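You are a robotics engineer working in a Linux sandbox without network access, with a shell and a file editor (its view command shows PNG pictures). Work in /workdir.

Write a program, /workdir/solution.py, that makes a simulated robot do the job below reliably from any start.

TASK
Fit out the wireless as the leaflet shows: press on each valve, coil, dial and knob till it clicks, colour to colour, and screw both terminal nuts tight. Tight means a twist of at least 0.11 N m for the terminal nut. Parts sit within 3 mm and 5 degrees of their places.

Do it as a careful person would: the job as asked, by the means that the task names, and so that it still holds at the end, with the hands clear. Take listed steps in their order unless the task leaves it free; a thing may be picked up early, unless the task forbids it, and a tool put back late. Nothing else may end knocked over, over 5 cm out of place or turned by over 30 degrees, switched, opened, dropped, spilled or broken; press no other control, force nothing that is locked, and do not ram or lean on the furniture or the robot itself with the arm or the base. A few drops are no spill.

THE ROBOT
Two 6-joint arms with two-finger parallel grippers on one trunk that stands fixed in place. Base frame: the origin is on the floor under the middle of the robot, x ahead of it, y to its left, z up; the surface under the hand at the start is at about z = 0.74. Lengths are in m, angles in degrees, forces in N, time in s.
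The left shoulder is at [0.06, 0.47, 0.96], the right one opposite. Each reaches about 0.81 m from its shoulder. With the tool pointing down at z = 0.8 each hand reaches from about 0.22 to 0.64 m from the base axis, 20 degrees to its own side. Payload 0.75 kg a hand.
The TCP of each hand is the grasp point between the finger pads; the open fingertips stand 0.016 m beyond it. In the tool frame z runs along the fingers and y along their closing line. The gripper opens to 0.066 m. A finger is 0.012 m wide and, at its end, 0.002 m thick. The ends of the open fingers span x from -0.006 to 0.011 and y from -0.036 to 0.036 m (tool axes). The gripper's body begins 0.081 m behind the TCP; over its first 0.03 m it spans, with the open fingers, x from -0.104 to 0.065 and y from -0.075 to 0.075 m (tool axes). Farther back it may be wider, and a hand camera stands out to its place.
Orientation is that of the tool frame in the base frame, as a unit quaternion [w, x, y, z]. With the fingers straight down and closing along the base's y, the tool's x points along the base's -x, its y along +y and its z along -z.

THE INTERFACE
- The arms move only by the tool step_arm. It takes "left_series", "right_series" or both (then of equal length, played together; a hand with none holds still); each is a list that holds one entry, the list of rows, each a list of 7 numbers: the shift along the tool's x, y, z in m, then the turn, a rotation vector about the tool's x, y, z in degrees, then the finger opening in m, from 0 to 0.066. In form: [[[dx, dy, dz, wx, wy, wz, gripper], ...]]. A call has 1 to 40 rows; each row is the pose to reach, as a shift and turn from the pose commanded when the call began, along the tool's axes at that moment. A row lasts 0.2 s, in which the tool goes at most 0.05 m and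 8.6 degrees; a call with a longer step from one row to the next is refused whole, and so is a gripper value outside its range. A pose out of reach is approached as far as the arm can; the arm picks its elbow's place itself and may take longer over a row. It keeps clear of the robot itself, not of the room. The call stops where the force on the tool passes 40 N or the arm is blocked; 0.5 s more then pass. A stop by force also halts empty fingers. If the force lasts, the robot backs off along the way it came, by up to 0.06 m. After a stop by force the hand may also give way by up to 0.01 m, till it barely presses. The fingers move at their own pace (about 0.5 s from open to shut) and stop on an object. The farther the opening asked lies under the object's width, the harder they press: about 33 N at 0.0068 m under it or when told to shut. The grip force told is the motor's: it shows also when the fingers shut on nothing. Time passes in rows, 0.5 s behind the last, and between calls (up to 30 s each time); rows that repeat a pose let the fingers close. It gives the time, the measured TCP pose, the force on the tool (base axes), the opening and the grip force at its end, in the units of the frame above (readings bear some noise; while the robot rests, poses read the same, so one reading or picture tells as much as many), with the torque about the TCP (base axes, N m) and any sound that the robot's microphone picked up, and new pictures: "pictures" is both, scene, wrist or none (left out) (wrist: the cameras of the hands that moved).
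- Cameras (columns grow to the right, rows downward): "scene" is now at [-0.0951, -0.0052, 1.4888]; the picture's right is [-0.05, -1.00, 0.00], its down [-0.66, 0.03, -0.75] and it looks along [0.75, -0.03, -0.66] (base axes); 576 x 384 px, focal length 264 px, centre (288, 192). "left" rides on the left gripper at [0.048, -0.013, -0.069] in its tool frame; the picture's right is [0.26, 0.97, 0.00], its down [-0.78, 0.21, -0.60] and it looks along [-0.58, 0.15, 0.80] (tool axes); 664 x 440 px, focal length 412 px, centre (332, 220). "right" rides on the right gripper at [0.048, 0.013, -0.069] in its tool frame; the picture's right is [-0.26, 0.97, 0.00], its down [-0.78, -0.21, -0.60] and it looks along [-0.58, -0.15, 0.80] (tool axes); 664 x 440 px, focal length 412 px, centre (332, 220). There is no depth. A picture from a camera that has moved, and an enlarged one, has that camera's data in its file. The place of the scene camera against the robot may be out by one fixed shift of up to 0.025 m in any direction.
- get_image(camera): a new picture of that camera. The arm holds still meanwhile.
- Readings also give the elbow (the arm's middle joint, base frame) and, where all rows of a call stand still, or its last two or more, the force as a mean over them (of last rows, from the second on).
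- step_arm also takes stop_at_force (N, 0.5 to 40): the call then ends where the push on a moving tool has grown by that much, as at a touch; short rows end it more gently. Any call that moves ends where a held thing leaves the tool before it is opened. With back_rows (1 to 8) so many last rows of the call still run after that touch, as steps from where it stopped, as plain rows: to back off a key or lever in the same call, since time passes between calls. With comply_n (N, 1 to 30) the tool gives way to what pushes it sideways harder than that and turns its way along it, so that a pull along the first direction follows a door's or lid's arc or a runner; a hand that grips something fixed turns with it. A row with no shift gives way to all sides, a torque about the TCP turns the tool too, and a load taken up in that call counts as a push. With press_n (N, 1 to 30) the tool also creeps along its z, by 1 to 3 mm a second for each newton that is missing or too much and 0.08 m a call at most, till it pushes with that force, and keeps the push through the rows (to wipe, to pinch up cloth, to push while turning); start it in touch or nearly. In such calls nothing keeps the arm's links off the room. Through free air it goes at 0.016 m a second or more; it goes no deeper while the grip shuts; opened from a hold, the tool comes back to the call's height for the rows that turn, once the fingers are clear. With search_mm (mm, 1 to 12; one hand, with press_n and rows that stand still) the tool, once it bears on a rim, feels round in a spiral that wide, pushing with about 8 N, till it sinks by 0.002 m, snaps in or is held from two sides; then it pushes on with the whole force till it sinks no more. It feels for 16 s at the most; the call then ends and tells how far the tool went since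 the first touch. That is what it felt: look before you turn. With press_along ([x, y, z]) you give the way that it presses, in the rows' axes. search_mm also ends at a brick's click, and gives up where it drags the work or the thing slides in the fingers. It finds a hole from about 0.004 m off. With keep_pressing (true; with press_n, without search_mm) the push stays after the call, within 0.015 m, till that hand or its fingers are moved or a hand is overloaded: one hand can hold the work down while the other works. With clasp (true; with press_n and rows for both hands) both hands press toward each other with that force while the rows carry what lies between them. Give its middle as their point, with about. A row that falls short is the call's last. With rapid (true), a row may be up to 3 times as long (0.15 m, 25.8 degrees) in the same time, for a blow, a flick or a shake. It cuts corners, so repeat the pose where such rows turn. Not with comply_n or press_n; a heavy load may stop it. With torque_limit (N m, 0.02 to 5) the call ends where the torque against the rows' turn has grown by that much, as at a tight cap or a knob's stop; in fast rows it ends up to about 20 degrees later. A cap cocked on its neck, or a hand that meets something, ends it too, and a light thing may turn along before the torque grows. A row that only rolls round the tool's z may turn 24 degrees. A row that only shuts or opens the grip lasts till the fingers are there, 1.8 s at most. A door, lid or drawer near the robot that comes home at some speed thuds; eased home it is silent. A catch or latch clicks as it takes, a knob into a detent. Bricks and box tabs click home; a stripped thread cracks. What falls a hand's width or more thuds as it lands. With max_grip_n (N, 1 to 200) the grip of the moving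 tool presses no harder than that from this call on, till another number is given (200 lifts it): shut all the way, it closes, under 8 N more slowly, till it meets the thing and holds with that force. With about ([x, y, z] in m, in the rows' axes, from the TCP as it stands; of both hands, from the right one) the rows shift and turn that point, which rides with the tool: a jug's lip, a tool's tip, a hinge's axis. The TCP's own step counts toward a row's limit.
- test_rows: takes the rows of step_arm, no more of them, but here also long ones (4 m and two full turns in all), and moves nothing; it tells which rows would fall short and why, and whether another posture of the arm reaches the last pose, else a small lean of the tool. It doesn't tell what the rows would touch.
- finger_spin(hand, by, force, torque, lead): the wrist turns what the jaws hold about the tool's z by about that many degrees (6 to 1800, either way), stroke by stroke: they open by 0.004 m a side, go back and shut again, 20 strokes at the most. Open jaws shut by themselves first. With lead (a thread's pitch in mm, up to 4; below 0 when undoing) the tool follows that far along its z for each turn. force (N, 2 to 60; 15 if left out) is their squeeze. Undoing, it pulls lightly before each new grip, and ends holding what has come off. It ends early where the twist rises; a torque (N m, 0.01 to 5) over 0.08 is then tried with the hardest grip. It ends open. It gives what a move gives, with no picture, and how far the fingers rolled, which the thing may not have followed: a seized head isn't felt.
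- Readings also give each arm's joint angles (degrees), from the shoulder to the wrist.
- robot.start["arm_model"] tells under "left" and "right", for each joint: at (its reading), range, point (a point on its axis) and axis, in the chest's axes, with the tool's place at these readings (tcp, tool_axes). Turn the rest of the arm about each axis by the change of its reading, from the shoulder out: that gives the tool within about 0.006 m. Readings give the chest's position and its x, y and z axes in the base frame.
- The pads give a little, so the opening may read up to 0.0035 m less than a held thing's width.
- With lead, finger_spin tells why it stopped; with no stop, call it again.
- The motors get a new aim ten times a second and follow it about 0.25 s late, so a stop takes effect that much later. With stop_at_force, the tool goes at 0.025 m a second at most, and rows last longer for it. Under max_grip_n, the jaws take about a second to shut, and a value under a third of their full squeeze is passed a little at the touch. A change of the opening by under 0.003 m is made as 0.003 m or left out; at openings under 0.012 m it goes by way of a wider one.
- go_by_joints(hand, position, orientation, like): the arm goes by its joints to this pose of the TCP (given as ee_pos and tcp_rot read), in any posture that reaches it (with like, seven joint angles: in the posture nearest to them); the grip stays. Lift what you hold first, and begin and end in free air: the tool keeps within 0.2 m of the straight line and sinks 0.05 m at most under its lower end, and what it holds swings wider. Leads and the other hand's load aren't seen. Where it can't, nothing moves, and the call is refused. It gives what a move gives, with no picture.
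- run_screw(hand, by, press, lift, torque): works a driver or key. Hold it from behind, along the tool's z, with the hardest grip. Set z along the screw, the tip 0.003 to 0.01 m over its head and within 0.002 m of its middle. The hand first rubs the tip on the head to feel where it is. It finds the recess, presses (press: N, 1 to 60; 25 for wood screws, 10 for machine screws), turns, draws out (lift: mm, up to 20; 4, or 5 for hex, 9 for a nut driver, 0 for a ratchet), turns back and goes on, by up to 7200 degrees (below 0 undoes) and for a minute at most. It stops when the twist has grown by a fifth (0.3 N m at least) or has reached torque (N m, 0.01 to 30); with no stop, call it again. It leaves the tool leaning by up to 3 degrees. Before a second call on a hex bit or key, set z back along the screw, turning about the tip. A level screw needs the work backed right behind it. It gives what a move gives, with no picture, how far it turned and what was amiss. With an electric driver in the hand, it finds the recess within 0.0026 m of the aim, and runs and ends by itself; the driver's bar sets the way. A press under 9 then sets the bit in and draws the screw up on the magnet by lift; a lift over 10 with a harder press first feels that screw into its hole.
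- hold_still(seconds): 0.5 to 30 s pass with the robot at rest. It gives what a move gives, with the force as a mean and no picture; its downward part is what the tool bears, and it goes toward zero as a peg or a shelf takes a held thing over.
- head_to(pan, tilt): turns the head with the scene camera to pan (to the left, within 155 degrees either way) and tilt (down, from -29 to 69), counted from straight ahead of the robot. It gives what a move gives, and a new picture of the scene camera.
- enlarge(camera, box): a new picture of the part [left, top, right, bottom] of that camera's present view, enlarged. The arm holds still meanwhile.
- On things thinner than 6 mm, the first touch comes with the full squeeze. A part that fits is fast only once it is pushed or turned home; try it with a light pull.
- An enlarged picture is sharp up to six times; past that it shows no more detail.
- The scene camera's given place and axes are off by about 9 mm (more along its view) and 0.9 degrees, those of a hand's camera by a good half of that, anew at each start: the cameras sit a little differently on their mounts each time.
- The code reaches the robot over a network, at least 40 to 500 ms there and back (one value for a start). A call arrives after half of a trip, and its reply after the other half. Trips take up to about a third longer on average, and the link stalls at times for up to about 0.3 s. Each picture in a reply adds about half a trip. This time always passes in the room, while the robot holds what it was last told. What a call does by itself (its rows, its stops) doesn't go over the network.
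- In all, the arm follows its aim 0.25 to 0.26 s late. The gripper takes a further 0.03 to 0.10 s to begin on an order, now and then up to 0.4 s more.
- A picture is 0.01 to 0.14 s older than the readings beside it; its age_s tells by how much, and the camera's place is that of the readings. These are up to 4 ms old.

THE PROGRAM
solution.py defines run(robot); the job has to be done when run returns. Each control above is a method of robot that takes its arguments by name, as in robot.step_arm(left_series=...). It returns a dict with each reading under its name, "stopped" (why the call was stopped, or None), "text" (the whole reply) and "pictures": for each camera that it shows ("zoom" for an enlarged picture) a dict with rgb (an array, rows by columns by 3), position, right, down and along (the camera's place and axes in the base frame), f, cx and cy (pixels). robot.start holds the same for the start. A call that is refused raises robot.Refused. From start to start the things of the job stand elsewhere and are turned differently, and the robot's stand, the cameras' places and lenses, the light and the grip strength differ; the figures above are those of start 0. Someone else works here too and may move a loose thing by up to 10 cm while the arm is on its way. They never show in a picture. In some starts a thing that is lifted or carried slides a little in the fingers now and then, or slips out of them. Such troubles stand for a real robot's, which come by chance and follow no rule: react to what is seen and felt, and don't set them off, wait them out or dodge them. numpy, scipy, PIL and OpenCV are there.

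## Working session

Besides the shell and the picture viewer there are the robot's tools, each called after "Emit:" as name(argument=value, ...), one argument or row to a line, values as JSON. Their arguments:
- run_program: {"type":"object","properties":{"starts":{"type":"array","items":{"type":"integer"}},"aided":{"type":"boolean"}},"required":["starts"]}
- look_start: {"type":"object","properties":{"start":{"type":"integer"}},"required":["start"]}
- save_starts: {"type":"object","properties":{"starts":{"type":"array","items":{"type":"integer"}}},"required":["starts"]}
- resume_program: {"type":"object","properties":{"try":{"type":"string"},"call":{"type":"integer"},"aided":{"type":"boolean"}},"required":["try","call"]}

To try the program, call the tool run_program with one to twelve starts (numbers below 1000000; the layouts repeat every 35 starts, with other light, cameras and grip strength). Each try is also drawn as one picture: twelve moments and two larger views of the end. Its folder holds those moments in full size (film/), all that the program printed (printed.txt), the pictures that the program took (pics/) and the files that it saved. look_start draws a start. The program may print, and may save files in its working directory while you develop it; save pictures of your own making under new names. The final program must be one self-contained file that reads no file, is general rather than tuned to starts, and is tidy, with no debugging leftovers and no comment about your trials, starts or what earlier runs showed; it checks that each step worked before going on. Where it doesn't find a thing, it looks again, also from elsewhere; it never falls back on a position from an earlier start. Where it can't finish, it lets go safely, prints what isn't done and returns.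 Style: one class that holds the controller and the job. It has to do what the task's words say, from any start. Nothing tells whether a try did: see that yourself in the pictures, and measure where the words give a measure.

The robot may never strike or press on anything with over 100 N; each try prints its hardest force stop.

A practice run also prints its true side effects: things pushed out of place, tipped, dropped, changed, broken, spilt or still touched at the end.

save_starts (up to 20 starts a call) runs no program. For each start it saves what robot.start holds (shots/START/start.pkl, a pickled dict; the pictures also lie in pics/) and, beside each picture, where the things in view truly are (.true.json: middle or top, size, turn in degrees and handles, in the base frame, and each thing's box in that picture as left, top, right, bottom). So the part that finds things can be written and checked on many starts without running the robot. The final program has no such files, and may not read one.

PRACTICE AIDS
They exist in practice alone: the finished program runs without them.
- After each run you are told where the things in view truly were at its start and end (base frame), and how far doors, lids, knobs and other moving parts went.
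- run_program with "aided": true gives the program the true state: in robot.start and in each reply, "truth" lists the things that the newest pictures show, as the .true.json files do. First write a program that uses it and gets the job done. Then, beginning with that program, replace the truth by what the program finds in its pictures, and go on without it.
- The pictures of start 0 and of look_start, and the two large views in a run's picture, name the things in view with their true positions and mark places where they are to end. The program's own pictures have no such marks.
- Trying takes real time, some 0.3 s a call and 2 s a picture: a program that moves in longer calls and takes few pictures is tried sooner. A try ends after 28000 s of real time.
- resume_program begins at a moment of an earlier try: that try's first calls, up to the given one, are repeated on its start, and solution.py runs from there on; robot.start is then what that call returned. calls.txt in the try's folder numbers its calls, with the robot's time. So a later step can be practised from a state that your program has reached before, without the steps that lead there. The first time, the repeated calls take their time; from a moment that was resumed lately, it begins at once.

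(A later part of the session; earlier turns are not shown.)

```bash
            return None
        firm = np.linalg.inv(expected)
        gain = self.doubt @ H.T @ firm
        self.state += gain @ fit.shift
        self.doubt -= gain @ (expected - np.linalg.inv(fit.weight / 4 + firm)) @ gain.T
        return fit

    def hidden_by_parts(self):
        """The pillars of the fitted parts in the frame of the wireless."""
        return [(x, y + dy, r + 1, PANEL - 1, PANEL + kind.home * 1000 + top + 1)
                for kind, (x, y) in self.fitted for dy, r, top in kind.pillars]

    def see_wireless(self, hand, picture):
        t, R = self.wireless()
        H, hulls = self.seeming(hand, t), self.hands_in(hand)
        H[[0, 1, 5], WIRELESS] = np.eye(3)
        if self.holder:
            kind, at, axes = self.carrying()
            hulls.append(at + body_of(kind) @ axes.T)
        outline = partial(wireless_outline, pillars=self.hidden_by_parts())
        return self.correct(blinded(self.view(hand, picture), hulls), outline, t, R, H, spread(0.1, 0.03), 0.45)

    def see_held(self, hand, picture):
        kind, t, R = self.carrying()
        view = self.view(hand, picture)
        if hand != self.holder:
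            view = blinded(view, self.hands_in(hand))
        return self.correct(view, kind.outline, t, R, self.seeming(hand, t) + self.swaying(t), spread(0.15, 0.3), 0.45)

    def see_fingers(self, hand):
        """Find where the camera sits on the hand, from the fingers at two openings."""
        sights, (t, R) = [], MOUNT[hand]
        for opening in (0.03, WIDEST):
            picture = self.set_fingers(hand, opening, pictures="wrist")["pictures"][hand]
            sights.append((view_of(picture, t, R), partial(finger_outline, self.width(hand))))
        pose = np.zeros(3), np.eye(3), spread(4, 0.4)
        depths = np.outer(np.arange(-0.012, 0.013, 0.003), np.r_[R[:, 2], 0, 0, 0])
        fit = max((align(sights, *pose, vote(*sight, *pose, 70, depths)[1]) for sight in sights), key=lambda fit: fit.agree)
        if fit.agree > 0.55:
            self.mount[hand] = fit.R.T @ (t - fit.t), fit.R.T @ R
        return fit.agree > 0.55

    def viewpoint(self, hand, point, distance, lean, heading):
        """The posture in which the hand's camera looks at a point from that distance."""
        (t, axes), R = MOUNT[hand], tool_axes(heading, lean)
        return inverse(hand, point - R @ (t + distance * axes[:, 2]), R)

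    def head_view(self, middle, zoom):
        """An enlarged picture of the head's camera round a point, and its view as the robot gives it."""
        half = np.array(self.head.rgb.shape[1::-1]) / (2 * zoom)
        middle = np.clip(project(self.head, middle), half, (2 * zoom - 1) * half)
        box = np.r_[middle - half, middle + half].astype(int).tolist()
        return view_of(self.call("enlarge", camera="scene", box=box)["pictures"]["zoom"])

    def find_wireless(self):
        """Search the head's picture for the wireless, which faces the robot more or less."""
        t, R = np.array([0.56, 0.0, TABLE]), turn(2, -np.pi / 2)
        view = self.head_view(t, 2.6)
        outline, doubt = partial(wireless_outline, pillars=self.hidden_by_parts()), spread([100, 100, 3], [0.5, 0.5, 4])
        start = vote(view, outline, t, R, doubt, 96, np.outer(np.radians(np.arange(-40, 41, 4)), ROLL))[1]
        t, R = t + start[:3], exp(start[3:]) @ R
        fit = align([(view, outline)], t, R, spread(15, [1, 1, 4]))
        if fit.agree < 0.45:
            raise RuntimeError("the wireless is not to be seen")
        ray = fit.t - view.t
        self.state[WIRELESS] = *(view.t + ray * (TABLE - view.t[2]) / ray[2])[:2], azimuth(fit.R[:, 0])
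        self.forget(WIRELESS, np.diag([0.02, 0.02, 0.03]) ** 2)
        self.head_sees = fit.t, fit.R

    def calibrate(self, hand, leans):
        """Look at the wireless from several postures, to learn the errors of the arm's joints."""
        for lean, distance, swing in leans:
            t, R = self.wireless()
            point = t + R @ [-0.05 * SIDE[hand], 0.01, 0.06 + max(0.0, np.radians(lean - 35) * distance)]
            heading = azimuth(point - SHOULDER[hand]) + np.radians(swing) * SIDE[hand]
            self.travel(hand, self.viewpoint(hand, point, distance, np.radians(lean), heading))
            if not self.see_wireless(hand, self.picture(hand)):
                raise RuntimeError(f"the {hand} camera does not see the wireless")
        self.park(hand)

E
cat > src/z_run.py <<'E'

def run(robot):
    Fitter(robot).run()
E
cat > build.sh <<'E'
#!/bin/sh
cd /workdir && cat src/[a-z]_*.py > sol.py
E
chmod +x build.sh; sed -i 's/ \* np.tile(\[-SIDE\[hand\], 1, 1\], 2)$//; s/        q\[5\] \*= -SIDE\[hand\]/        q[[0, 3, 5]] *= -SIDE[hand]/' src/d_motion.py; ./build.sh
cat > dev2.py <<'E'
import pickle,time,atexit,cv2
import sol
from sol import *
np.set_printoptions(precision=1,suppress=True,linewidth=200)
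D=np.radians
class Dev(Fitter):
    def __init__(s,robot):
        s.log=[]; s.n=0; s.truth=robot.start.get('truth') or []; s.notes=[]
        super().__init__(robot)
        atexit.register(s.save)
    def save(s): pickle.dump(s.log,open('log.pkl','wb'))
    def snapshot(s):
        k=lambda p:(p.kind.name,*p[1:])
        return dict(state=s.state.copy(),doubt=s.doubt.copy(),mount=dict(s.mount),aim=dict(s.aim),sag={h:v.copy() for h,v in s.sag.items()},opening=dict(s.opening),last_seen=dict(s.last_seen),holder=s.holder,held=s.held and k(s.held),loose=[k(p) for p in s.loose],fitted=[PLACES.index(p) for p in s.fitted],head_sees=getattr(s,'head_sees',None))
    def call(s,name,**k):
        if s.log: s.log[-1]['after']=s.snapshot()
        before=s.snapshot()
        r=super().call(name,**k); s.n+=1
        if r.get('truth'): s.truth=r['truth']
        e={a:b for a,b in r.items() if a!='pictures'}; e.update(n=s.n,name=name,args=k,before=before,by=[f.name for f in __import__('traceback').extract_stack()[-7:-1] if 'sol.py' in f.filename])
        e['cams']={c:dict(p,rgb=cv2.imencode('.jpg',p['rgb'],[cv2.IMWRITE_JPEG_QUALITY,97,cv2.IMWRITE_JPEG_SAMPLING_FACTOR,cv2.IMWRITE_JPEG_SAMPLING_FACTOR_444])[1]) for c,p in (r.get('pictures') or {}).items()}
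        s.log.append(e)
        if r.get('stopped'): s.say('STOP',r['stopped'][:110])
        if r.get('heard'): s.say('heard',r['heard'])
        return r
    def say(s,*a): print(s.n,*a)
    def thing(s,name,near=None):
        c=[t for t in s.truth if name in t['name']]
        if near is not None: c.sort(key=lambda t:np.linalg.norm(np.array(t['centre'])[:2]-np.array(near)[:2]))
        return c[0] if c else None
E
cat > solution.py <<'E'
import sys; sys.path.insert(0,'/workdir')
from dev2 import *
class X(Dev):
    def correct(s,view,outline,t,R,H,blur,least):
        f=super().correct(view,outline,t,R,H,blur,least); s.say('fit',*(('%.2f'%f.agree,f.count,f.shift[:3]*1000,np.degrees(f.shift[3:])) if f else ('NONE',))); return f
def run(robot):
    x=X(robot); x.state[WIRELESS]=0.56,0,-np.pi/2
    for h in SIDE: x.park(h); x.say(x.see_fingers(h),(x.mount[h][0]-MOUNT[h][0])*1000)
    x.head=view_of(x.call('head_to',pan=0,tilt=48)['pictures']['scene'])
    x.find_wireless(); x.say(x.state[WIRELESS]*[1000,1000,57.3],x.thing('wireless'))
    for s in (1,-1): x.head_view(np.array([0.52,0.25*s,0.76]),3.2)
    for h in SIDE:
        x.calibrate(h,[(5,0.27,0),(25,0.26,30),(50,0.28,0),(15,0.24,-25)])
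        x.say(np.degrees(x.state[OFFSET[h]]),x.state[WIRELESS]*[1000,1000,57.3])
    x.save()
E
```

```text
(no output)
```

Emit:
run_program(
  starts=[0,1],
  aided=true,
)

```text
start 0: the program crashed; ended at 18 s after 13 calls; force stops 0; side effects: none; picture: runs/018_start0/film.png
truly, at the start (base frame, m): valve wireless middle [0.607, -0.024, 0.776], turned -101.0 degrees; red valve middle [0.58, -0.381, 0.784], turned -117.0 degrees; yellow valve middle [0.651, -0.31, 0.784], turned -99.0 degrees; green valve middle [0.545, -0.313, 0.784], turned -96.0 degrees; blue valve middle [0.641, -0.389, 0.784], turned -86.0 degrees; orange coil middle [0.734, 0.227, 0.777], turned -100.0 degrees; purple coil middle [0.65, 0.253, 0.77], turned -106.0 degrees; large brown dial middle [0.545, 0.237, 0.752], turned -60.0 degrees; large brown dial middle [0.568, 0.374, 0.752], turned -85.0 degrees; small cream knob middle [0.362, -0.176, 0.749], turned -101.0 degrees; small cream knob middle [0.412, -0.246, 0.749], turned -96.0 degrees; small cream knob middle [0.481, -0.311, 0.749], turned -79.0 degrees; small cream knob middle [0.386, 0.116, 0.749], turned -111.0 degrees; terminal nut middle [0.414, 0.213, 0.748], turned -51.0 degrees; terminal nut middle [0.344, 0.253, 0.748], turned -58.0 degrees
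truly, at the end (base frame, m): valve wireless middle [0.607, -0.024, 0.776], turned -101.0 degrees; red valve middle [0.58, -0.381, 0.784], turned -117.0 degrees; yellow valve middle [0.651, -0.31, 0.784], turned -99.0 degrees; green valve middle [0.545, -0.313, 0.784], turned -96.0 degrees; blue valve middle [0.641, -0.389, 0.784], turned -86.0 degrees; orange coil middle [0.734, 0.227, 0.777], turned -100.0 degrees; purple coil middle [0.65, 0.253, 0.77], turned -106.0 degrees; large brown dial middle [0.545, 0.237, 0.752], turned -60.0 degrees; large brown dial middle [0.568, 0.374, 0.752], turned -85.0 degrees; small cream knob middle [0.362, -0.176, 0.749], turned -101.0 degrees; small cream knob middle [0.412, -0.246, 0.749], turned -96.0 degrees; small cream knob middle [0.481, -0.311, 0.749], turned -79.0 degrees; small cream knob middle [0.386, 0.116, 0.749], turned -111.0 degrees; terminal nut middle [0.414, 0.213, 0.748], turned -51.0 degrees; terminal nut middle [0.344, 0.253, 0.748], turned -58.0 degrees
3 True [-0.3  3.5 -0.8]
6 True [  1.7   2.2 -10. ]
8 [ 650.6  -30.2 -101.3] {'name': 'valve wireless', 'centre': [0.607, -0.024, 0.776], 'size': [0.36, 0.21, 0.073], 'yaw': -101.0, 'tilt': 0, 'foot_top_z': [0.74, 0.813]}
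13 fit NONE
Traceback (most recent call last):
  File "solution.py", line 13, in run
    x.calibrate(h,[(5,0.27,0),(25,0.26,30),(50,0.28,0),(15,0.24,-25)])
    ~~~~~~~~~~~^^^^^^^^^^^^^^^^^^^^^^^^^^^^^^^^^^^^^^^^^^^^^^^^^^^^^^^
  File "/workdir/sol.py", line 792, in calibrate
    raise RuntimeError(f"the {hand} camera does not see the wireless")
RuntimeError: the left camera does not see the wireless

start 1: the program ran to its end; ended at 45 s after 28 calls; force stops 0; side effects: none; picture: runs/018_start1/film.png
truly, at the start (base frame, m): valve wireless middle [0.598, -0.036, 0.776], turned -106.0 degrees; red valve middle [0.597, -0.34, 0.784], turned -91.0 degrees; yellow valve middle [0.707, -0.282, 0.784], turned -97.0 degrees; green valve middle [0.561, -0.282, 0.784], turned -82.0 degrees; blue valve middle [0.673, -0.376, 0.784], turned -70.0 degrees; orange coil middle [0.677, 0.222, 0.777], turned -114.0 degrees; purple coil middle [0.628, 0.284, 0.77], turned -109.0 degrees; large brown dial middle [0.554, 0.212, 0.752], turned -93.0 degrees; large brown dial middle [0.499, 0.342, 0.752], turned -93.0 degrees; small cream knob middle [0.369, -0.211, 0.749], turned -99.0 degrees; small cream knob middle [0.414, -0.273, 0.749], turned -82.0 degrees; small cream knob middle [0.429, -0.328, 0.749], turned -79.0 degrees; small cream knob middle [0.338, 0.189, 0.749], turned -98.0 degrees; terminal nut middle [0.379, 0.144, 0.748], turned -103.0 degrees; terminal nut middle [0.375, 0.245, 0.748], turned -78.0 degrees
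truly, at the end (base frame, m): valve wireless middle [0.598, -0.036, 0.776], turned -106.0 degrees; red valve middle [0.597, -0.34, 0.784], turned -91.0 degrees; yellow valve middle [0.707, -0.282, 0.784], turned -97.0 degrees; green valve middle [0.561, -0.282, 0.784], turned -82.0 degrees; blue valve middle [0.673, -0.376, 0.784], turned -70.0 degrees; orange coil middle [0.677, 0.222, 0.777], turned -114.0 degrees; purple coil middle [0.628, 0.284, 0.77], turned -109.0 degrees; large brown dial middle [0.554, 0.212, 0.752], turned -93.0 degrees; large brown dial middle [0.499, 0.342, 0.752], turned -93.0 degrees; small cream knob middle [0.369, -0.211, 0.749], turned -99.0 degrees; small cream knob middle [0.414, -0.273, 0.749], turned -82.0 degrees; small cream knob middle [0.429, -0.328, 0.749], turned -79.0 degrees; small cream knob middle [0.338, 0.189, 0.749], turned -98.0 degrees; terminal nut middle [0.379, 0.144, 0.748], turned -103.0 degrees; terminal nut middle [0.375, 0.245, 0.748], turned -78.0 degrees
3 True [ 1.6 -0.6  2.3]
6 True [ 8.2 -1.5 -0.7]
8 [ 598.2  -29.1 -105.8] {'name': 'valve wireless', 'centre': [0.598, -0.036, 0.776], 'size': [0.36, 0.21, 0.073], 'yaw': -106.0, 'tilt': 0, 'foot_top_z': [0.74, 0.813]}
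12 fit 0.74 186 [ -9.    4.9 -20.6] [ 3.6  1.  -0.8]
14 fit 0.71 293 [  8.2 -10.9  15.7] [-1.8 -1.2 -0.2]
16 fit 0.73 472 [6.3 1.9 9.1] [-0.2 -1.1  0.6]
18 fit 0.77 446 [ 2.5 -2.9  6. ] [-0.4 -0.4  0.1]
19 [ 0.4 -0.4 -0.  -2.1 -0.9 -0.6] [ 597.3  -39.5 -105.9]
21 fit 0.75 448 [7.  5.7 2.3] [-2.3 -3.1  2.9]
23 fit 0.73 395 [-0.1  3.5 -0. ] [ 0.2 -0.2  0.6]
25 fit 0.68 531 [-2.2  5.4  4. ] [ 0.2 -0.4  0.5]
27 fit 0.78 490 [ 2.5 -2.4  0.2] [-0.1 -0.2 -0.3]
28 [-2.   0.1 -0.3  4.2  1.6  0.2] [ 598.   -38.2 -105.9]
```

```bash
cd /workdir && ls && wc -l src/*.py && cat build.sh && cat src/a_arm.py
```

```text
D.pkl
M.pkl
M10.pkl
S10.pkl
V.pkl
__pycache__
ba.py
ba2.py
build.sh
c1.py
core.py
dev.py
dev2.py
dv.py
f1.py
f2.py
f3.py
f4.py
geo.py
k1.py
k2.py
k3.py
k4.py
k5.py
k6.py
k7.py
kin.py
lay.py
lg.py
mont.py
p1.py
p2.py
pics
r1.py
r2.py
rr.sh
runs
shapes.py
shots
sight.py
sol.py
solution.py
src
start0
v
vis.py
xp.py
  159 src/a_arm.py
  148 src/b_vis.py
  170 src/c_shapes.py
  163 src/d_motion.py
  154 src/e_sight.py
    3 src/z_run.py
  797 total
#!/bin/sh
cd /workdir && cat src/[a-z]_*.py > sol.py
"""Fits out the valve wireless in the leaflet's order: nuts, knobs, dials, coils, valves.

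Everything is found by fitting outlines to the edges in the pictures. A Kalman filter keeps track of the
arms' joint errors, the hand cameras, the wireless and the part in the hand. Lengths are in metres and
angles in radians, but outlines, pillars and places on the wireless are drawn in millimetres.
"""
from collections import namedtuple
from functools import partial

import cv2
import numpy as np
from scipy.spatial.transform import Rotation

# ---------------------------------------------------------------- the arms

TABLE = 0.74
UP = np.array([0.0, 0.0, 1.0])
SIDE = {"left": 1, "right": -1}
OTHER = {"left": "right", "right": "left"}
SHOULDER = {hand: np.array([0.06, 0.47 * side, 0.96]) for hand, side in SIDE.items()}
UPPER_ARM, FOREARM, HAND = np.array([0.05955, 0.0, 0.3]), 0.3, 0.19974
STRAIGHTEST = np.radians(21)
STIFFNESS = np.degrees([2.5, 2.9, 2.9, 0.6, 0.65, 0.2])
LEVEL_MOVES = np.array([[1, 0, 0], [0, 1, 0], [0, 0, 1], [0, 0, 0], [0, -1, -1], [0, 0, 0.0]])
ROLL = np.eye(6)[5]
WIDEST = 0.066


def turn(axis, angle):
    c, s = np.cos(angle), np.sin(angle)
    i, j = (axis + 1) % 3, (axis + 2) % 3
    R = np.eye(3)
    R[i, i] = R[j, j] = c
    R[j, i], R[i, j] = s, -s
    return R


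def exp(v):
    return cv2.Rodrigues(np.array(v, float))[0]


def log(R):
    return Rotation.from_matrix(R).as_rotvec()


def azimuth(v):
    return np.arctan2(v[1], v[0])


def half_turns_off(angle):
    """The angle less the nearest whole number of half turns."""
    return (angle + np.pi / 2) % np.pi - np.pi / 2


def tool_axes(heading, lean):
    """A tool frame that points down, leaning by lean towards heading, with the camera below."""
    return turn(2, heading) @ turn(1, np.pi - lean)


def forward(hand, q):
    """TCP position, tool axes and the 6 x 6 Jacobian at joint angles q."""
    p, R, axes, points = SHOULDER[hand], np.eye(3), [], []
    links = (None, UPPER_ARM, FOREARM * UP, None, None, HAND * UP)
    for axis, angle, link in zip((2, 1, 1, 2, 1, 2), q, links):
        R = R @ turn(axis, angle)
        axes.append(R[:, axis])
        points.append(p)
        if link is not None:
            p = p + R @ link
    return p, R, np.r_[np.cross(axes, p - np.array(points)).T, np.transpose(axes)]


def carried(lever):
    """Maps a shift and turn at one point to the shift and turn that they bring about at lever from it."""
    M = np.eye(6)
    M[:3, 3:] = np.cross(np.eye(3), lever).T
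    return M


def seed(hand, p, R):
    """Closed-form joint angles for a tool pose, with the elbow up and the forearm rolled as little as may be."""
    w = p - HAND * R[:, 2] - SHOULDER[hand]
    a, b, crook = np.linalg.norm(UPPER_ARM), FOREARM, np.arctan2(UPPER_ARM[0], UPPER_ARM[2])
    bend = np.arccos(np.clip((w @ w - a * a - b * b) / (2 * a * b), -1, 0.98))
    raised = np.arctan2(np.hypot(w[0], w[1]), w[2]) - np.arctan2(b * np.sin(bend), a + b * np.cos(bend))
    M = (turn(2, azimuth(w)) @ turn(1, raised + bend)).T @ R
    side = 1.0 if M[0, 2] >= 0 else -1.0
    roll = azimuth(side * M[:, 2]) * min(1.0, np.hypot(M[0, 2], M[1, 2]) / 0.1)
    pitch = side * np.arccos(np.clip(M[2, 2], -1, 1))
    M = (turn(2, roll) @ turn(1, pitch)).T @ M
    return np.array([azimuth(w), raised - crook, bend + crook, roll, pitch, azimuth(M[:, 0])])


def inverse(hand, p, R, tip=np.zeros(3), firm=1.0, near=None):
    """Joint angles that put the point tip of the tool at p and turn the tool to R.

    firm weighs the heading about the vertical, which a round part leaves nearly free.
    """
    q = seed(hand, p - R @ tip, R) if near is None else near.copy()
    forearm_roll, up = q[3], R.T @ UP
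    for _ in range(30):
        at, axes, J = forward(hand, q)
        J = carried(axes @ tip) @ J
        level = np.cross(axes @ up, UP)
        spin = log(R @ (exp(level) @ axes).T)[2]
        weights = np.array([1, 1, 1, 0.1, 0.1, 0.03 * firm, 0.001])
        A = np.r_[J, [np.eye(6)[3]]] * weights[:, None]
        miss = np.r_[p - at - axes @ tip, level[:2], spin, forearm_roll - q[3]] * weights
        step = np.linalg.solve(A.T @ A + 1e-7 * np.eye(6), A.T @ miss)
        q += step / max(1.0, np.abs(step).max() / 0.2)
        q[2] = max(q[2], STRAIGHTEST)
        if np.abs(step).max() < 1e-5:
            break
    return q


def shifted(hand, q, p):
    """The posture q with its TCP brought to p by waist, shoulder and elbow, while the tool keeps its lean."""
    for _ in range(6):
        at, _, J = forward(hand, q)
        if np.linalg.norm(p - at) < 2e-5:
            break
        A = J[:3] @ LEVEL_MOVES
        step = np.linalg.solve(A.T @ A + 1e-4 * np.eye(3), A.T @ (p - at))
        step[2] = max(step[2], STRAIGHTEST - q[2])
        q = q + LEVEL_MOVES @ step
    return q


def between(hand, q0, q1, step):
    """Postures along a straight line of the TCP from q0 to q1, at most step apart."""
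    (p0, R0, _), (p1, R1, _) = forward(hand, q0), forward(hand, q1)
    swing = max(np.linalg.norm(log(R1 @ R0.T)), np.abs(q1 - q0).max() * 0.7)
    n = int(max(1, np.ceil(np.linalg.norm(p1 - p0) / step), np.ceil(swing / (3.2 * step))))
    return [shifted(hand, q0 + k * (q1 - q0), p0 + k * (p1 - p0)) for k in np.arange(1, n + 1) / n]


def friction(hand, q):
    """By how much each joint's aim has to lead it before it moves."""
    reach = np.linalg.norm((forward(hand, q)[0] - SHOULDER[hand])[:2])
    return np.radians([0.15, 0.25 + reach, 0.45, 0.15, 0.2, 0.12])


def lattice(xs, ys, zs):
    return np.array(np.meshgrid(xs, ys, zs)).reshape(3, -1).T


def hand_points(hand, opening):
    """Points on the skin of the hand, in the tool frame."""
    finger = [lattice(np.linspace(-1.5 - 0.37 * d, 8.3 + 0.2 * d, 3), [0.1 * d, min(2 + 0.44 * d, 36)], [16 - d])
              for d in (0, 8, 17, 27, 38, 50, 64, 80)]
    finger = np.vstack(finger) + [0, opening * 500, 0]
    rail = lattice([-35, 0, 30], np.linspace(-76, 76, 9), [-81, -112])
    camera = lattice([45, 65], -SIDE[hand] * np.array([5, 24]), [-70, -92])
    bracket = lattice([-104, -70], [-25, 0, 25], [-81, -125])
    wrist = lattice([-36, 0, 36], [-36, 0, 36], [-140, -170, -200, -235])
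    return np.vstack([finger, finger * [1, -1, 1], rail, camera, bracket, wrist]) / 1000
```

```bash
cd /workdir && cat src/b_vis.py src/c_shapes.py
```

```text
# ---------------------------------------------------------------- fitting outlines to pictures

View = namedtuple("View", "rgb t R f c fields")
Fit = namedtuple("Fit", "t R shift weight agree count")
MOUNT = {hand: (np.array([0.0478, -0.0129 * side, -0.0693]),
                np.array([[0.2558 * side, -0.7758, -0.5767], [0.9667, 0.2055 * side, 0.1524 * side], [0.0, -0.5965, 0.8026]]))
         for hand, side in SIDE.items()}
LIGHT, DARK, ANY = (0.33, 0.33, 0.33), (-0.33, -0.33, -0.33), (0, 0, 0)


def view_of(picture, t=None, R=None):
    if t is None:
        t, R = np.array(picture["position"]), np.transpose([picture["right"], picture["down"], picture["along"]])
    U, _, V = np.linalg.svd(R)
    rgb = cv2.GaussianBlur(np.asarray(picture["rgb"], np.float32), (0, 0), 0.8)
    return View(rgb, t, U @ V, picture["f"], np.array([picture["cx"], picture["cy"]]) - 0.5, {})


def project(view, points):
    seen = (points - view.t) @ view.R
    return view.c + view.f * seen[..., :2] / np.maximum(seen[..., 2:], 1e-3)


def inside(view, pixels, margin=0):
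    return ((pixels > 3 - margin) & (pixels < np.array(view.rgb.shape[1::-1]) - 4 + margin)).all(-1)


def sample(view, pixels):
    x, y = np.float32(pixels).reshape(-1, pixels.shape[-2], 2).transpose(2, 0, 1)
    return cv2.remap(view.rgb, x, y, cv2.INTER_LINEAR, borderMode=cv2.BORDER_REPLICATE).reshape(*pixels.shape[:-1], 3)


def blinded(view, hulls):
    """The view without what lies behind each of these clouds of points."""
    rgb = view.rgb.copy()
    for points in hulls:
        points = points[(points - view.t) @ view.R[:, 2] > 0.01]
        if len(points) > 2:
            cv2.fillConvexPoly(rgb, cv2.convexHull(np.int32(project(view, points))), (np.nan,) * 3)
    return view._replace(rgb=rgb, fields={})


def spread(mm, degrees):
    """The covariance of a shift and a turn."""
    return np.diag(np.r_[np.ones(3) * mm / 1000, np.ones(3) * np.radians(degrees)] ** 2)


def edges_in(view, outline, t, R, margin=0):
    """Points, pixels, inward normals and colours of the outline of a thing at t, R, as far as the view shows it."""
    table = outline((view.t - t) @ R * 1000)
    points = t + table[:, :3] @ R.T / 1000
    pixels = project(view, points)
    along, inward = (project(view, points + table[:, k:k + 3] @ R.T * 1e-4) - pixels for k in (3, 6))
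    normals = along[:, ::-1] * [-1, 1] / (np.linalg.norm(along, axis=1)[:, None] + 1e-12)
    normals *= np.sign((normals * inward).sum(1))[:, None]
    seen = inside(view, pixels, margin)
    if not margin:
        seen[seen] = np.isfinite(view.rgb[pixels[seen, 1].astype(int), pixels[seen, 0].astype(int), 0])
    return points[seen], pixels[seen], normals[seen], table[seen, 9:]


def leverage(view, points, pixels, normals, t):
    """How far each edge point goes along its normal as the thing shifts, and as it turns about t."""
    push = np.transpose([((project(view, points + e * 1e-5) - pixels) * normals).sum(1) for e in np.eye(3)]) * 1e5
    return np.c_[push, np.cross(points - t, push)]


def slope_field(view, colour, cell):
    """The ways in which a colour rises across the picture, at every cell-th pixel and within a blank border."""
    if (colour, cell) not in view.fields:
        level = cv2.GaussianBlur(view.rgb @ np.float32(colour if any(colour) else LIGHT), (0, 0), cell * 0.7)
        slopes = np.nan_to_num(np.stack(np.gradient(level[::cell, ::cell], axis=(1, 0)), 2))
        slopes /= np.linalg.norm(slopes, axis=2)[..., None] + 5
        view.fields[colour, cell] = np.pad(slopes, [(100, 100), (100, 100), (0, 0)])
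    return view.fields[colour, cell]


def vote(view, outline, t, R, doubt, reach, trials=np.zeros((1, 6))):
    """Slide the outline over the picture by up to reach pixels; gives the votes for the best shift and turn, and that."""
    cell = int(max(2, np.ceil(reach / 24)))
    r, best = int(np.ceil(reach / cell)), (0.0, np.zeros(6))
    for x in trials:
        points, pixels, normals, colours = edges_in(view, outline, t + x[:3], exp(x[3:]) @ R, r * cell)
        votes = np.zeros((2 * r + 1, 2 * r + 1), np.float32)
        corners = np.round(pixels / cell).astype(int) + 100 - r
        for (u, v), normal, colour in zip(corners, np.float32(normals), map(tuple, colours)):
            match = slope_field(view, colour, cell)[v:v + 2 * r + 1, u:u + 2 * r + 1] @ normal
            match = np.maximum(match, 0 if any(colour) else -match)
            votes += match * match * match
        if votes.max() > best[0]:
            slide = np.array(np.unravel_index(votes.argmax(), votes.shape)[::-1]) - r
            J = leverage(view, points, pixels, normals, t + x[:3]) / cell
            best = votes.max(), x + np.linalg.solve(J.T @ J + np.linalg.inv(doubt), J.T @ (normals @ slide))
    return best


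def colour_steps(view, pixels, normals, colours, span):
    """Offsets and weights of the steps in colour within span pixels to either side of each edge point."""
    k = np.arange(-span - 2, span + 3)
    profile = sample(view, pixels[:, None] + k[:, None] * normals[:, None])
    change = np.nan_to_num(profile[:, 2:] - profile[:, :-2]) / 2
    slope = np.where(colours.any(1)[:, None], (change * colours[:, None]).sum(2), np.linalg.norm(change, axis=2) / 2)
    a, b, c = slope[:, :-2], slope[:, 1:-1], slope[:, 2:]
    peak = (b > a) & (b >= c) & (b > 1.5)
    offsets = k[2:-2] + np.where(peak, 0.5 * (a - c) / np.minimum(a - 2 * b + c, -1e-6), 0)
    return offsets, peak * b**2 / (b**2 + 25) * (b / np.maximum(b.max(1, keepdims=True), 1e-3)) ** 2


def align(sights, t0, R0, doubt, start=np.zeros(6), spans=(12, 8, 5, 4, 4)):
    """Fit a thing's pose to its edges in (view, outline) pairs; doubt is the covariance of its shift and turn."""
    x, firm = start, np.linalg.inv(doubt)
    for span in spans:
        t, R, found = t0 + x[:3], exp(x[3:]) @ R0, []
        for view, outline in sights:
            points, pixels, normals, colours = edges_in(view, outline, t, R)
            if len(points):
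                found.append((leverage(view, points, pixels, normals, t), *colour_steps(view, pixels, normals, colours, span)))
        if not found:
            return Fit(t0, R0, np.zeros(6), np.zeros((6, 6)), 0.0, 0)
        J, offsets, weights = map(np.concatenate, zip(*found))
        step = np.zeros(6)
        for width in np.geomspace(span / 2, max(span / 6, 0.9), 8):
            share = weights * np.exp(-0.5 * ((offsets - (J @ step)[:, None]) / width) ** 2)
            total = share.sum(1)
            w = total / (total + 0.15)
            weight = J.T @ (J * w[:, None]) / width**2
            pull = J.T @ (w * (share * offsets).sum(1) / (total + 1e-9)) / width**2
            step = np.linalg.solve(weight + firm, pull - firm @ x)
        x = x + step
    return Fit(t0 + x[:3], exp(x[3:]) @ R0, x, weight, w.mean(), len(w))


def locate(view, outline, t, R, doubt):
    """Fit a thing's pose from as far off as its doubt allows."""
    points, pixels, normals, _ = edges_in(view, outline, t, R, 30)
    if len(points) < 15:
        return Fit(t, R, np.zeros(6), np.zeros((6, 6)), 0.0, 0)
    J = leverage(view, points, pixels, normals, t)
    blur = np.sqrt(((J @ doubt) * J).sum(1).mean())
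    fits = [align([(view, outline)], t, R, doubt)]
    if blur > 3:
        roll = np.r_[np.cross(view.R[:, 2], t - points.mean(0)), view.R[:, 2]]
        wide = min(4.0, 2 * np.degrees(np.sqrt(roll[3:] @ doubt[3:, 3:] @ roll[3:])) // 1.5)
        trials = np.outer(np.radians(1.5) * np.arange(-wide, wide + 1), roll)
        fits.append(align([(view, outline)], t, R, doubt, vote(view, outline, t, R, doubt, min(96, 4 * blur), trials)[1]))
    return max(fits, key=lambda fit: fit.agree * np.sqrt(fit.count))


# ---------------------------------------------------------------- what the things look like
# An outline is a table of edge points: place, tangent, the way inward, and the colour that rises inward.

RED, YELLOW, GREEN, BLUE = (1, -0.5, -0.5), (0.5, 0.5, -1), (-0.7, 1, -0.3), (-0.8, -0.2, 1)
ORANGE, PURPLE, BRASS, WOOD = (0.8, 0, -0.8), (0.3, -1, 0.7), (0.7, 0.3, -1), (1, -0.4, -0.6)
AXIS = (0, 0)
PANEL = 56.0
COLUMNS = (-35, 23, 81, 139)
SOCKETS = {colour: (x, 62) for colour, x in zip((RED, YELLOW, GREEN, BLUE), COLUMNS)}
PATCHES = {ORANGE: (-148, 62), PURPLE: (-96, 62)}
KNOB_SPINDLES = [(x, 10) for x in COLUMNS]
DIAL_SPINDLES = [(-128, -48), (-45, -48)]
POSTS = [(60, -60), (135, -60)]


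def line(a, b, inward, colour, n):
    a, b = np.array(a, float), np.array(b, float)
    points = a + np.outer(np.arange(n) + 0.5, b - a) / n
    return np.c_[points, np.tile([*(b - a) / np.linalg.norm(b - a), *inward, *colour], (n, 1))]


def arc(centre, z, r, colour, n, middle=0.0, half=np.pi):
    a = middle + half * ((2 * np.arange(n) + 1) / n - 1)
    out = np.c_[np.cos(a), np.sin(a), 0 * a]
    return np.c_[[*centre, z] + r * out, np.cross(UP, out), -out, np.tile(colour, (n, 1))]


def near_arc(centre, z, r, eye, colour, n, half=1.3):
    return arc(centre, z, r, colour, n, azimuth(eye[:2] - centre), half)


def far_arc(centre, z, r, eye, colour, n, half=np.pi / 2):
    return arc(centre, z, r, colour, n, azimuth(centre - eye[:2]), half)


def flanks(centre, r0, z0, r1, z1, eye, colour, n):
    """The two lines along which an upright cone or cylinder is seen against its ground."""
    away, slope = eye - [*centre, z0], (r1 - r0) / (z1 - z0)
    half = np.arccos(np.clip((r0 + slope * away[2]) / (np.hypot(*away[:2]) + 1e-6), -1, 1))
    outs = [turn(2, azimuth(away) + a)[:, 0] for a in (half, -half)]
    return np.vstack([line([*centre, z0] + r0 * e, [*centre, z1] + r1 * e, -e, colour, n) for e in outs])


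def unhidden(table, eye, pillars):
    """The edge points that no pillar (x, y, radius, foot, top) hides from the eye."""
    x, y, r, foot, top = np.transpose(pillars)[..., None]
    sight = eye - table[:, :3]
    low, high = np.sort(np.clip((np.array([foot, top]) - table[:, 2]) / (sight[:, 2] + 1e-9), 0, 1), axis=0)
    dx, dy = table[:, 0] - x, table[:, 1] - y
    k = np.clip(-(dx * sight[:, 0] + dy * sight[:, 1]) / ((sight[:, :2] ** 2).sum(1) + 1e-9), low, high)
    return table[~((np.hypot(dx + k * sight[:, 0], dy + k * sight[:, 1]) < r) & (high > low)).any(0)]


def wireless_outline(eye, pillars=()):
    edges, pillars = [], list(pillars)
    for colour, at in SOCKETS.items():
        edges += [arc(at, PANEL, 24.63, colour, 36), arc(at, PANEL + 11, 15.33, DARK, 28),
                  far_arc(at, PANEL + 11, 18, eye, LIGHT, 12)]
        pillars.append((*at, 17.4, PANEL, PANEL + 10.4))
    for at in KNOB_SPINDLES + DIAL_SPINDLES:
        edges += [flanks(at, 2.8, PANEL + 1, 2.8, PANEL + 9, eye, BRASS, 4), far_arc(at, PANEL + 13, 1.7, eye, BRASS, 3, 1.0)]
        pillars.append((*at, 2.4, PANEL, PANEL + 10))
    for at in POSTS:
        edges += [far_arc(at, PANEL + 3.85, 8.66, eye, BRASS, 12), far_arc(at, PANEL + 17.1, 2, eye, BRASS, 3, 1.0),
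                  flanks(at, 2.9, PANEL + 10, 2.9, PANEL + 15, eye, BRASS, 3)]
        pillars.append((*at, 2.6, PANEL, PANEL + 15))
    for s in (1, -1):
        for colour, (x, y) in PATCHES.items():
            edges += [line([x + s * 13.7, y - 24, PANEL], [x + s * 13.7, y + 24, PANEL], [-s, 0, 0], colour, 10),
                      line([x - 13.5, y + s * 24.2, PANEL], [x + 13.5, y + s * 24.2, PANEL], [0, -s, 0], colour, 7)]
            pillars.append((x, y + s * 9.5, 2.5, PANEL, PANEL + 12))
        zx, zy = PANEL - 3.8 * (s * eye[:2] > (168, 93))
        edges += [line([s * 167.7, -92, zx], [s * 167.7, 92, zx], [s, 0, 0], WOOD, 24),
                  line([-167, s * 92.6, zy], [167, s * 92.6, zy], [0, s, 0], WOOD, 40)]
        if s * eye[0] > 180:
            edges.append(line([s * 178.2, -98, 2.8], [s * 178.2, 98, 2.8], [s, 0, 0], LIGHT, 20))
        if s * eye[1] > 105:
            edges.append(line([-173, s * 103.6, 2.8], [173, s * 103.6, 2.8], [0, s, 0], LIGHT, 30))
    return unhidden(np.vstack(edges), eye, pillars)


def knob_outline(eye):
    return np.vstack([arc(AXIS, 19.2, 7.87, BRASS, 40), near_arc(AXIS, 0.4, 12.55, eye, ANY, 14),
                      far_arc(AXIS, 18.6, 12.25, eye, ANY, 20, 1.4), flanks(AXIS, 12.8, 1.5, 12.8, 17.5, eye, ANY, 4)])


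def nut_outline(eye):
    return np.vstack([arc(AXIS, 15.9, 3.19, DARK, 24), near_arc(AXIS, 7, 12.8, eye, ANY, 14),
                      near_arc(AXIS, 16, 12.2, eye, ANY, 14), far_arc(AXIS, 15.3, 12.36, eye, ANY, 20, 1.4),
                      flanks(AXIS, 12.85, 8, 12.85, 14.5, eye, ANY, 4)])


def dial_outline(eye):
    edges = [arc(AXIS, 24.1, 10.36, BRASS, 40), near_arc(AXIS, 0.8, 28.2, eye, ANY, 30, np.pi / 2),
             far_arc(AXIS, 1.6, 28.2, eye, ANY, 24), far_arc(AXIS, 23.4, 16.2, eye, ANY, 14, 1.0)]
    return unhidden(np.vstack(edges), eye, [(0, 0, 15, 3, 22)])


def valve_outline(colour, eye):
    edges = [flanks(AXIS, 14.95, 2, 14.95, 28, eye, colour, 14), flanks(AXIS, 7.36, 47, 7.36, 64, eye, DARK, 8),
             flanks(AXIS, 14.44, 38, 18.95, 56, eye, ANY, 8)]
    if eye[2] > 8:
        edges.append(near_arc(AXIS, 0.6, 14.8, eye, colour, 20))
    if eye[2] > 38:
        edges += [far_arc(AXIS, 29.9, 14.83, eye, colour, 16, 1.3), near_arc(AXIS, 29.9, 14.83, eye, ANY, 14, 1.2)]
    return unhidden(np.vstack(edges), eye, [(0, 0, 6.8, 44, 70), (0, 0, 2.5, 30, 44)])


def coil_outline(colour, radius, eye):
    """A wound disc across x, upright on a dark block."""
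    swing, middle = turn(1, np.pi / 2), np.array([0, 0, 16.2 + radius])
    seen, r = (eye - middle) @ swing, radius - 0.7
    if abs(seen[2]) > 12:
        near = np.sign(seen[2])
        disc = [far_arc(AXIS, near * 9.25, r, seen, colour, 24, 1.4), near_arc(AXIS, -near * 9.25, r, seen, colour, 24, 1.4),
                arc(AXIS, near * 9.95, 9.5, -np.array(colour), 16)]
    else:
        disc = [near_arc(AXIS, s * 9.25, r, seen, colour, 16, 1.0) for s in (1, -1)]
        for s, rim in zip((1, -1), disc):
            rim[:, 6:9] = 0, 0, -s
    disc = np.vstack(disc + [flanks(AXIS, radius, -7, radius, 7, seen, colour, 6)])
    disc[:, :9] = (disc[:, :9].reshape(-1, 3, 3) @ swing.T).reshape(-1, 9)
    disc[:, :3] += middle
    corners = np.array([[1, 1, 1], [-1, 1, 1], [-1, -1, 1], [1, -1, 1]]) * [9.7, 17.9, 0.4]
    sides = list(zip(corners, np.roll(corners, -1, 0)))
    front = [(eye - a) @ np.cross(b - a, UP) > 0 for a, b in sides]
    block = [line(a, b, UP, ANY, 8) for (a, b), shown in zip(sides, front) if shown]
    block += [line(a + UP, a + 12 * UP, -a * [1, 1, 0], ANY, 6) for k, a in enumerate(corners) if front[k] != front[k - 1]]
    return np.vstack([disc[disc[:, 2] > 19], *block])


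def finger_outline(opening, eye):
    finger = np.vstack([line([8.2, 0.1, 16.1], [-0.2, -0.2, 15.6], [0, 1, 0], DARK, 8),
                        line([-2.2, 0.0, 13.6], [-18.1, 4.3, -29.4], [0, 1, 0], DARK, 16),
                        line([8.65, 2.0, 14.2], [15.25, 16.5, -18.8], [-1, 0, 0], DARK, 16)])
    finger[:, 1] += opening * 500
    return np.vstack([finger, finger * [1, -1, 1, 1, -1, 1, 1, -1, 1, 1, 1, 1]])


def finger_hulls(opening):
    wedge = [[-2.5, -0.8, 16.5], [9.5, -0.8, 17], [9.5, 2.5, 17], [-29, 6, -55], [16.5, 18, -20], [-29, 42, -55]]
    root = [[16.5, 18, -20], [17.5, 30, -27], [17.5, 50, -35], [10, 50, -50], [-29, 6, -55], [-29, 50, -55]]
    return [(np.array(corners) + [0, opening * 500, 0]) * [1, s, 1] / 1000 for corners in (wedge, root) for s in (1, -1)]


# A kind of part: its outline, its body as pillars (y, radius, top), its height and width at the grip, and how high
# over the panel it stands when it meets its place and when it is home.
Kind = namedtuple("Kind", "name outline pillars grip width meets home flat", defaults=[False])
Part = namedtuple("Part", "kind t R")
Place = namedtuple("Place", "kind at")

NUT = Kind("terminal nut", nut_outline, ((0, 13, 16),), 0.0125, 0.025, 0.017, 0.004)
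KNOB = Kind("knob", knob_outline, ((0, 13, 19),), 0.013, 0.025, 0.0135, 0.0005)
DIAL = Kind("dial", dial_outline, ((0, 17, 24), (0, 28.5, 5)), 0.017, 0.032, 0.0135, 0.0005)
COILS = {colour: Kind(name + " coil", partial(coil_outline, colour, r), tuple((y, 11, 16 + 2 * r) for y in np.linspace(10 - r, r - 10, 4)),
                      0.02 + r / 1000, 0.019, 0.012, 0.0, True)
         for name, colour, r in (("purple", PURPLE, 22), ("orange", ORANGE, 29))}
VALVES = {colour: Kind(name + " valve", partial(valve_outline, colour), ((0, 19.5, 88),), 0.06, 0.036, 0.011, 0.0)
          for name, colour in zip(("red", "yellow", "green", "blue"), SOCKETS)}
PLACES = ([Place(NUT, at) for at in POSTS] + [Place(KNOB, at) for at in KNOB_SPINDLES] + [Place(DIAL, at) for at in DIAL_SPINDLES[::-1]]
          + [Place(kind, PATCHES[colour]) for colour, kind in COILS.items()]
          + [Place(kind, SOCKETS[colour]) for colour, kind in VALVES.items()])


def body_of(kind):
    """Points round a part, in its own frame."""
    ring = np.array([turn(2, a)[:, 0] for a in np.arange(8) * np.pi / 4]) * 1.08
    return np.vstack([[0, y, z] + r * ring for y, r, top in kind.pillars for z in (0, top)]) / 1000
```

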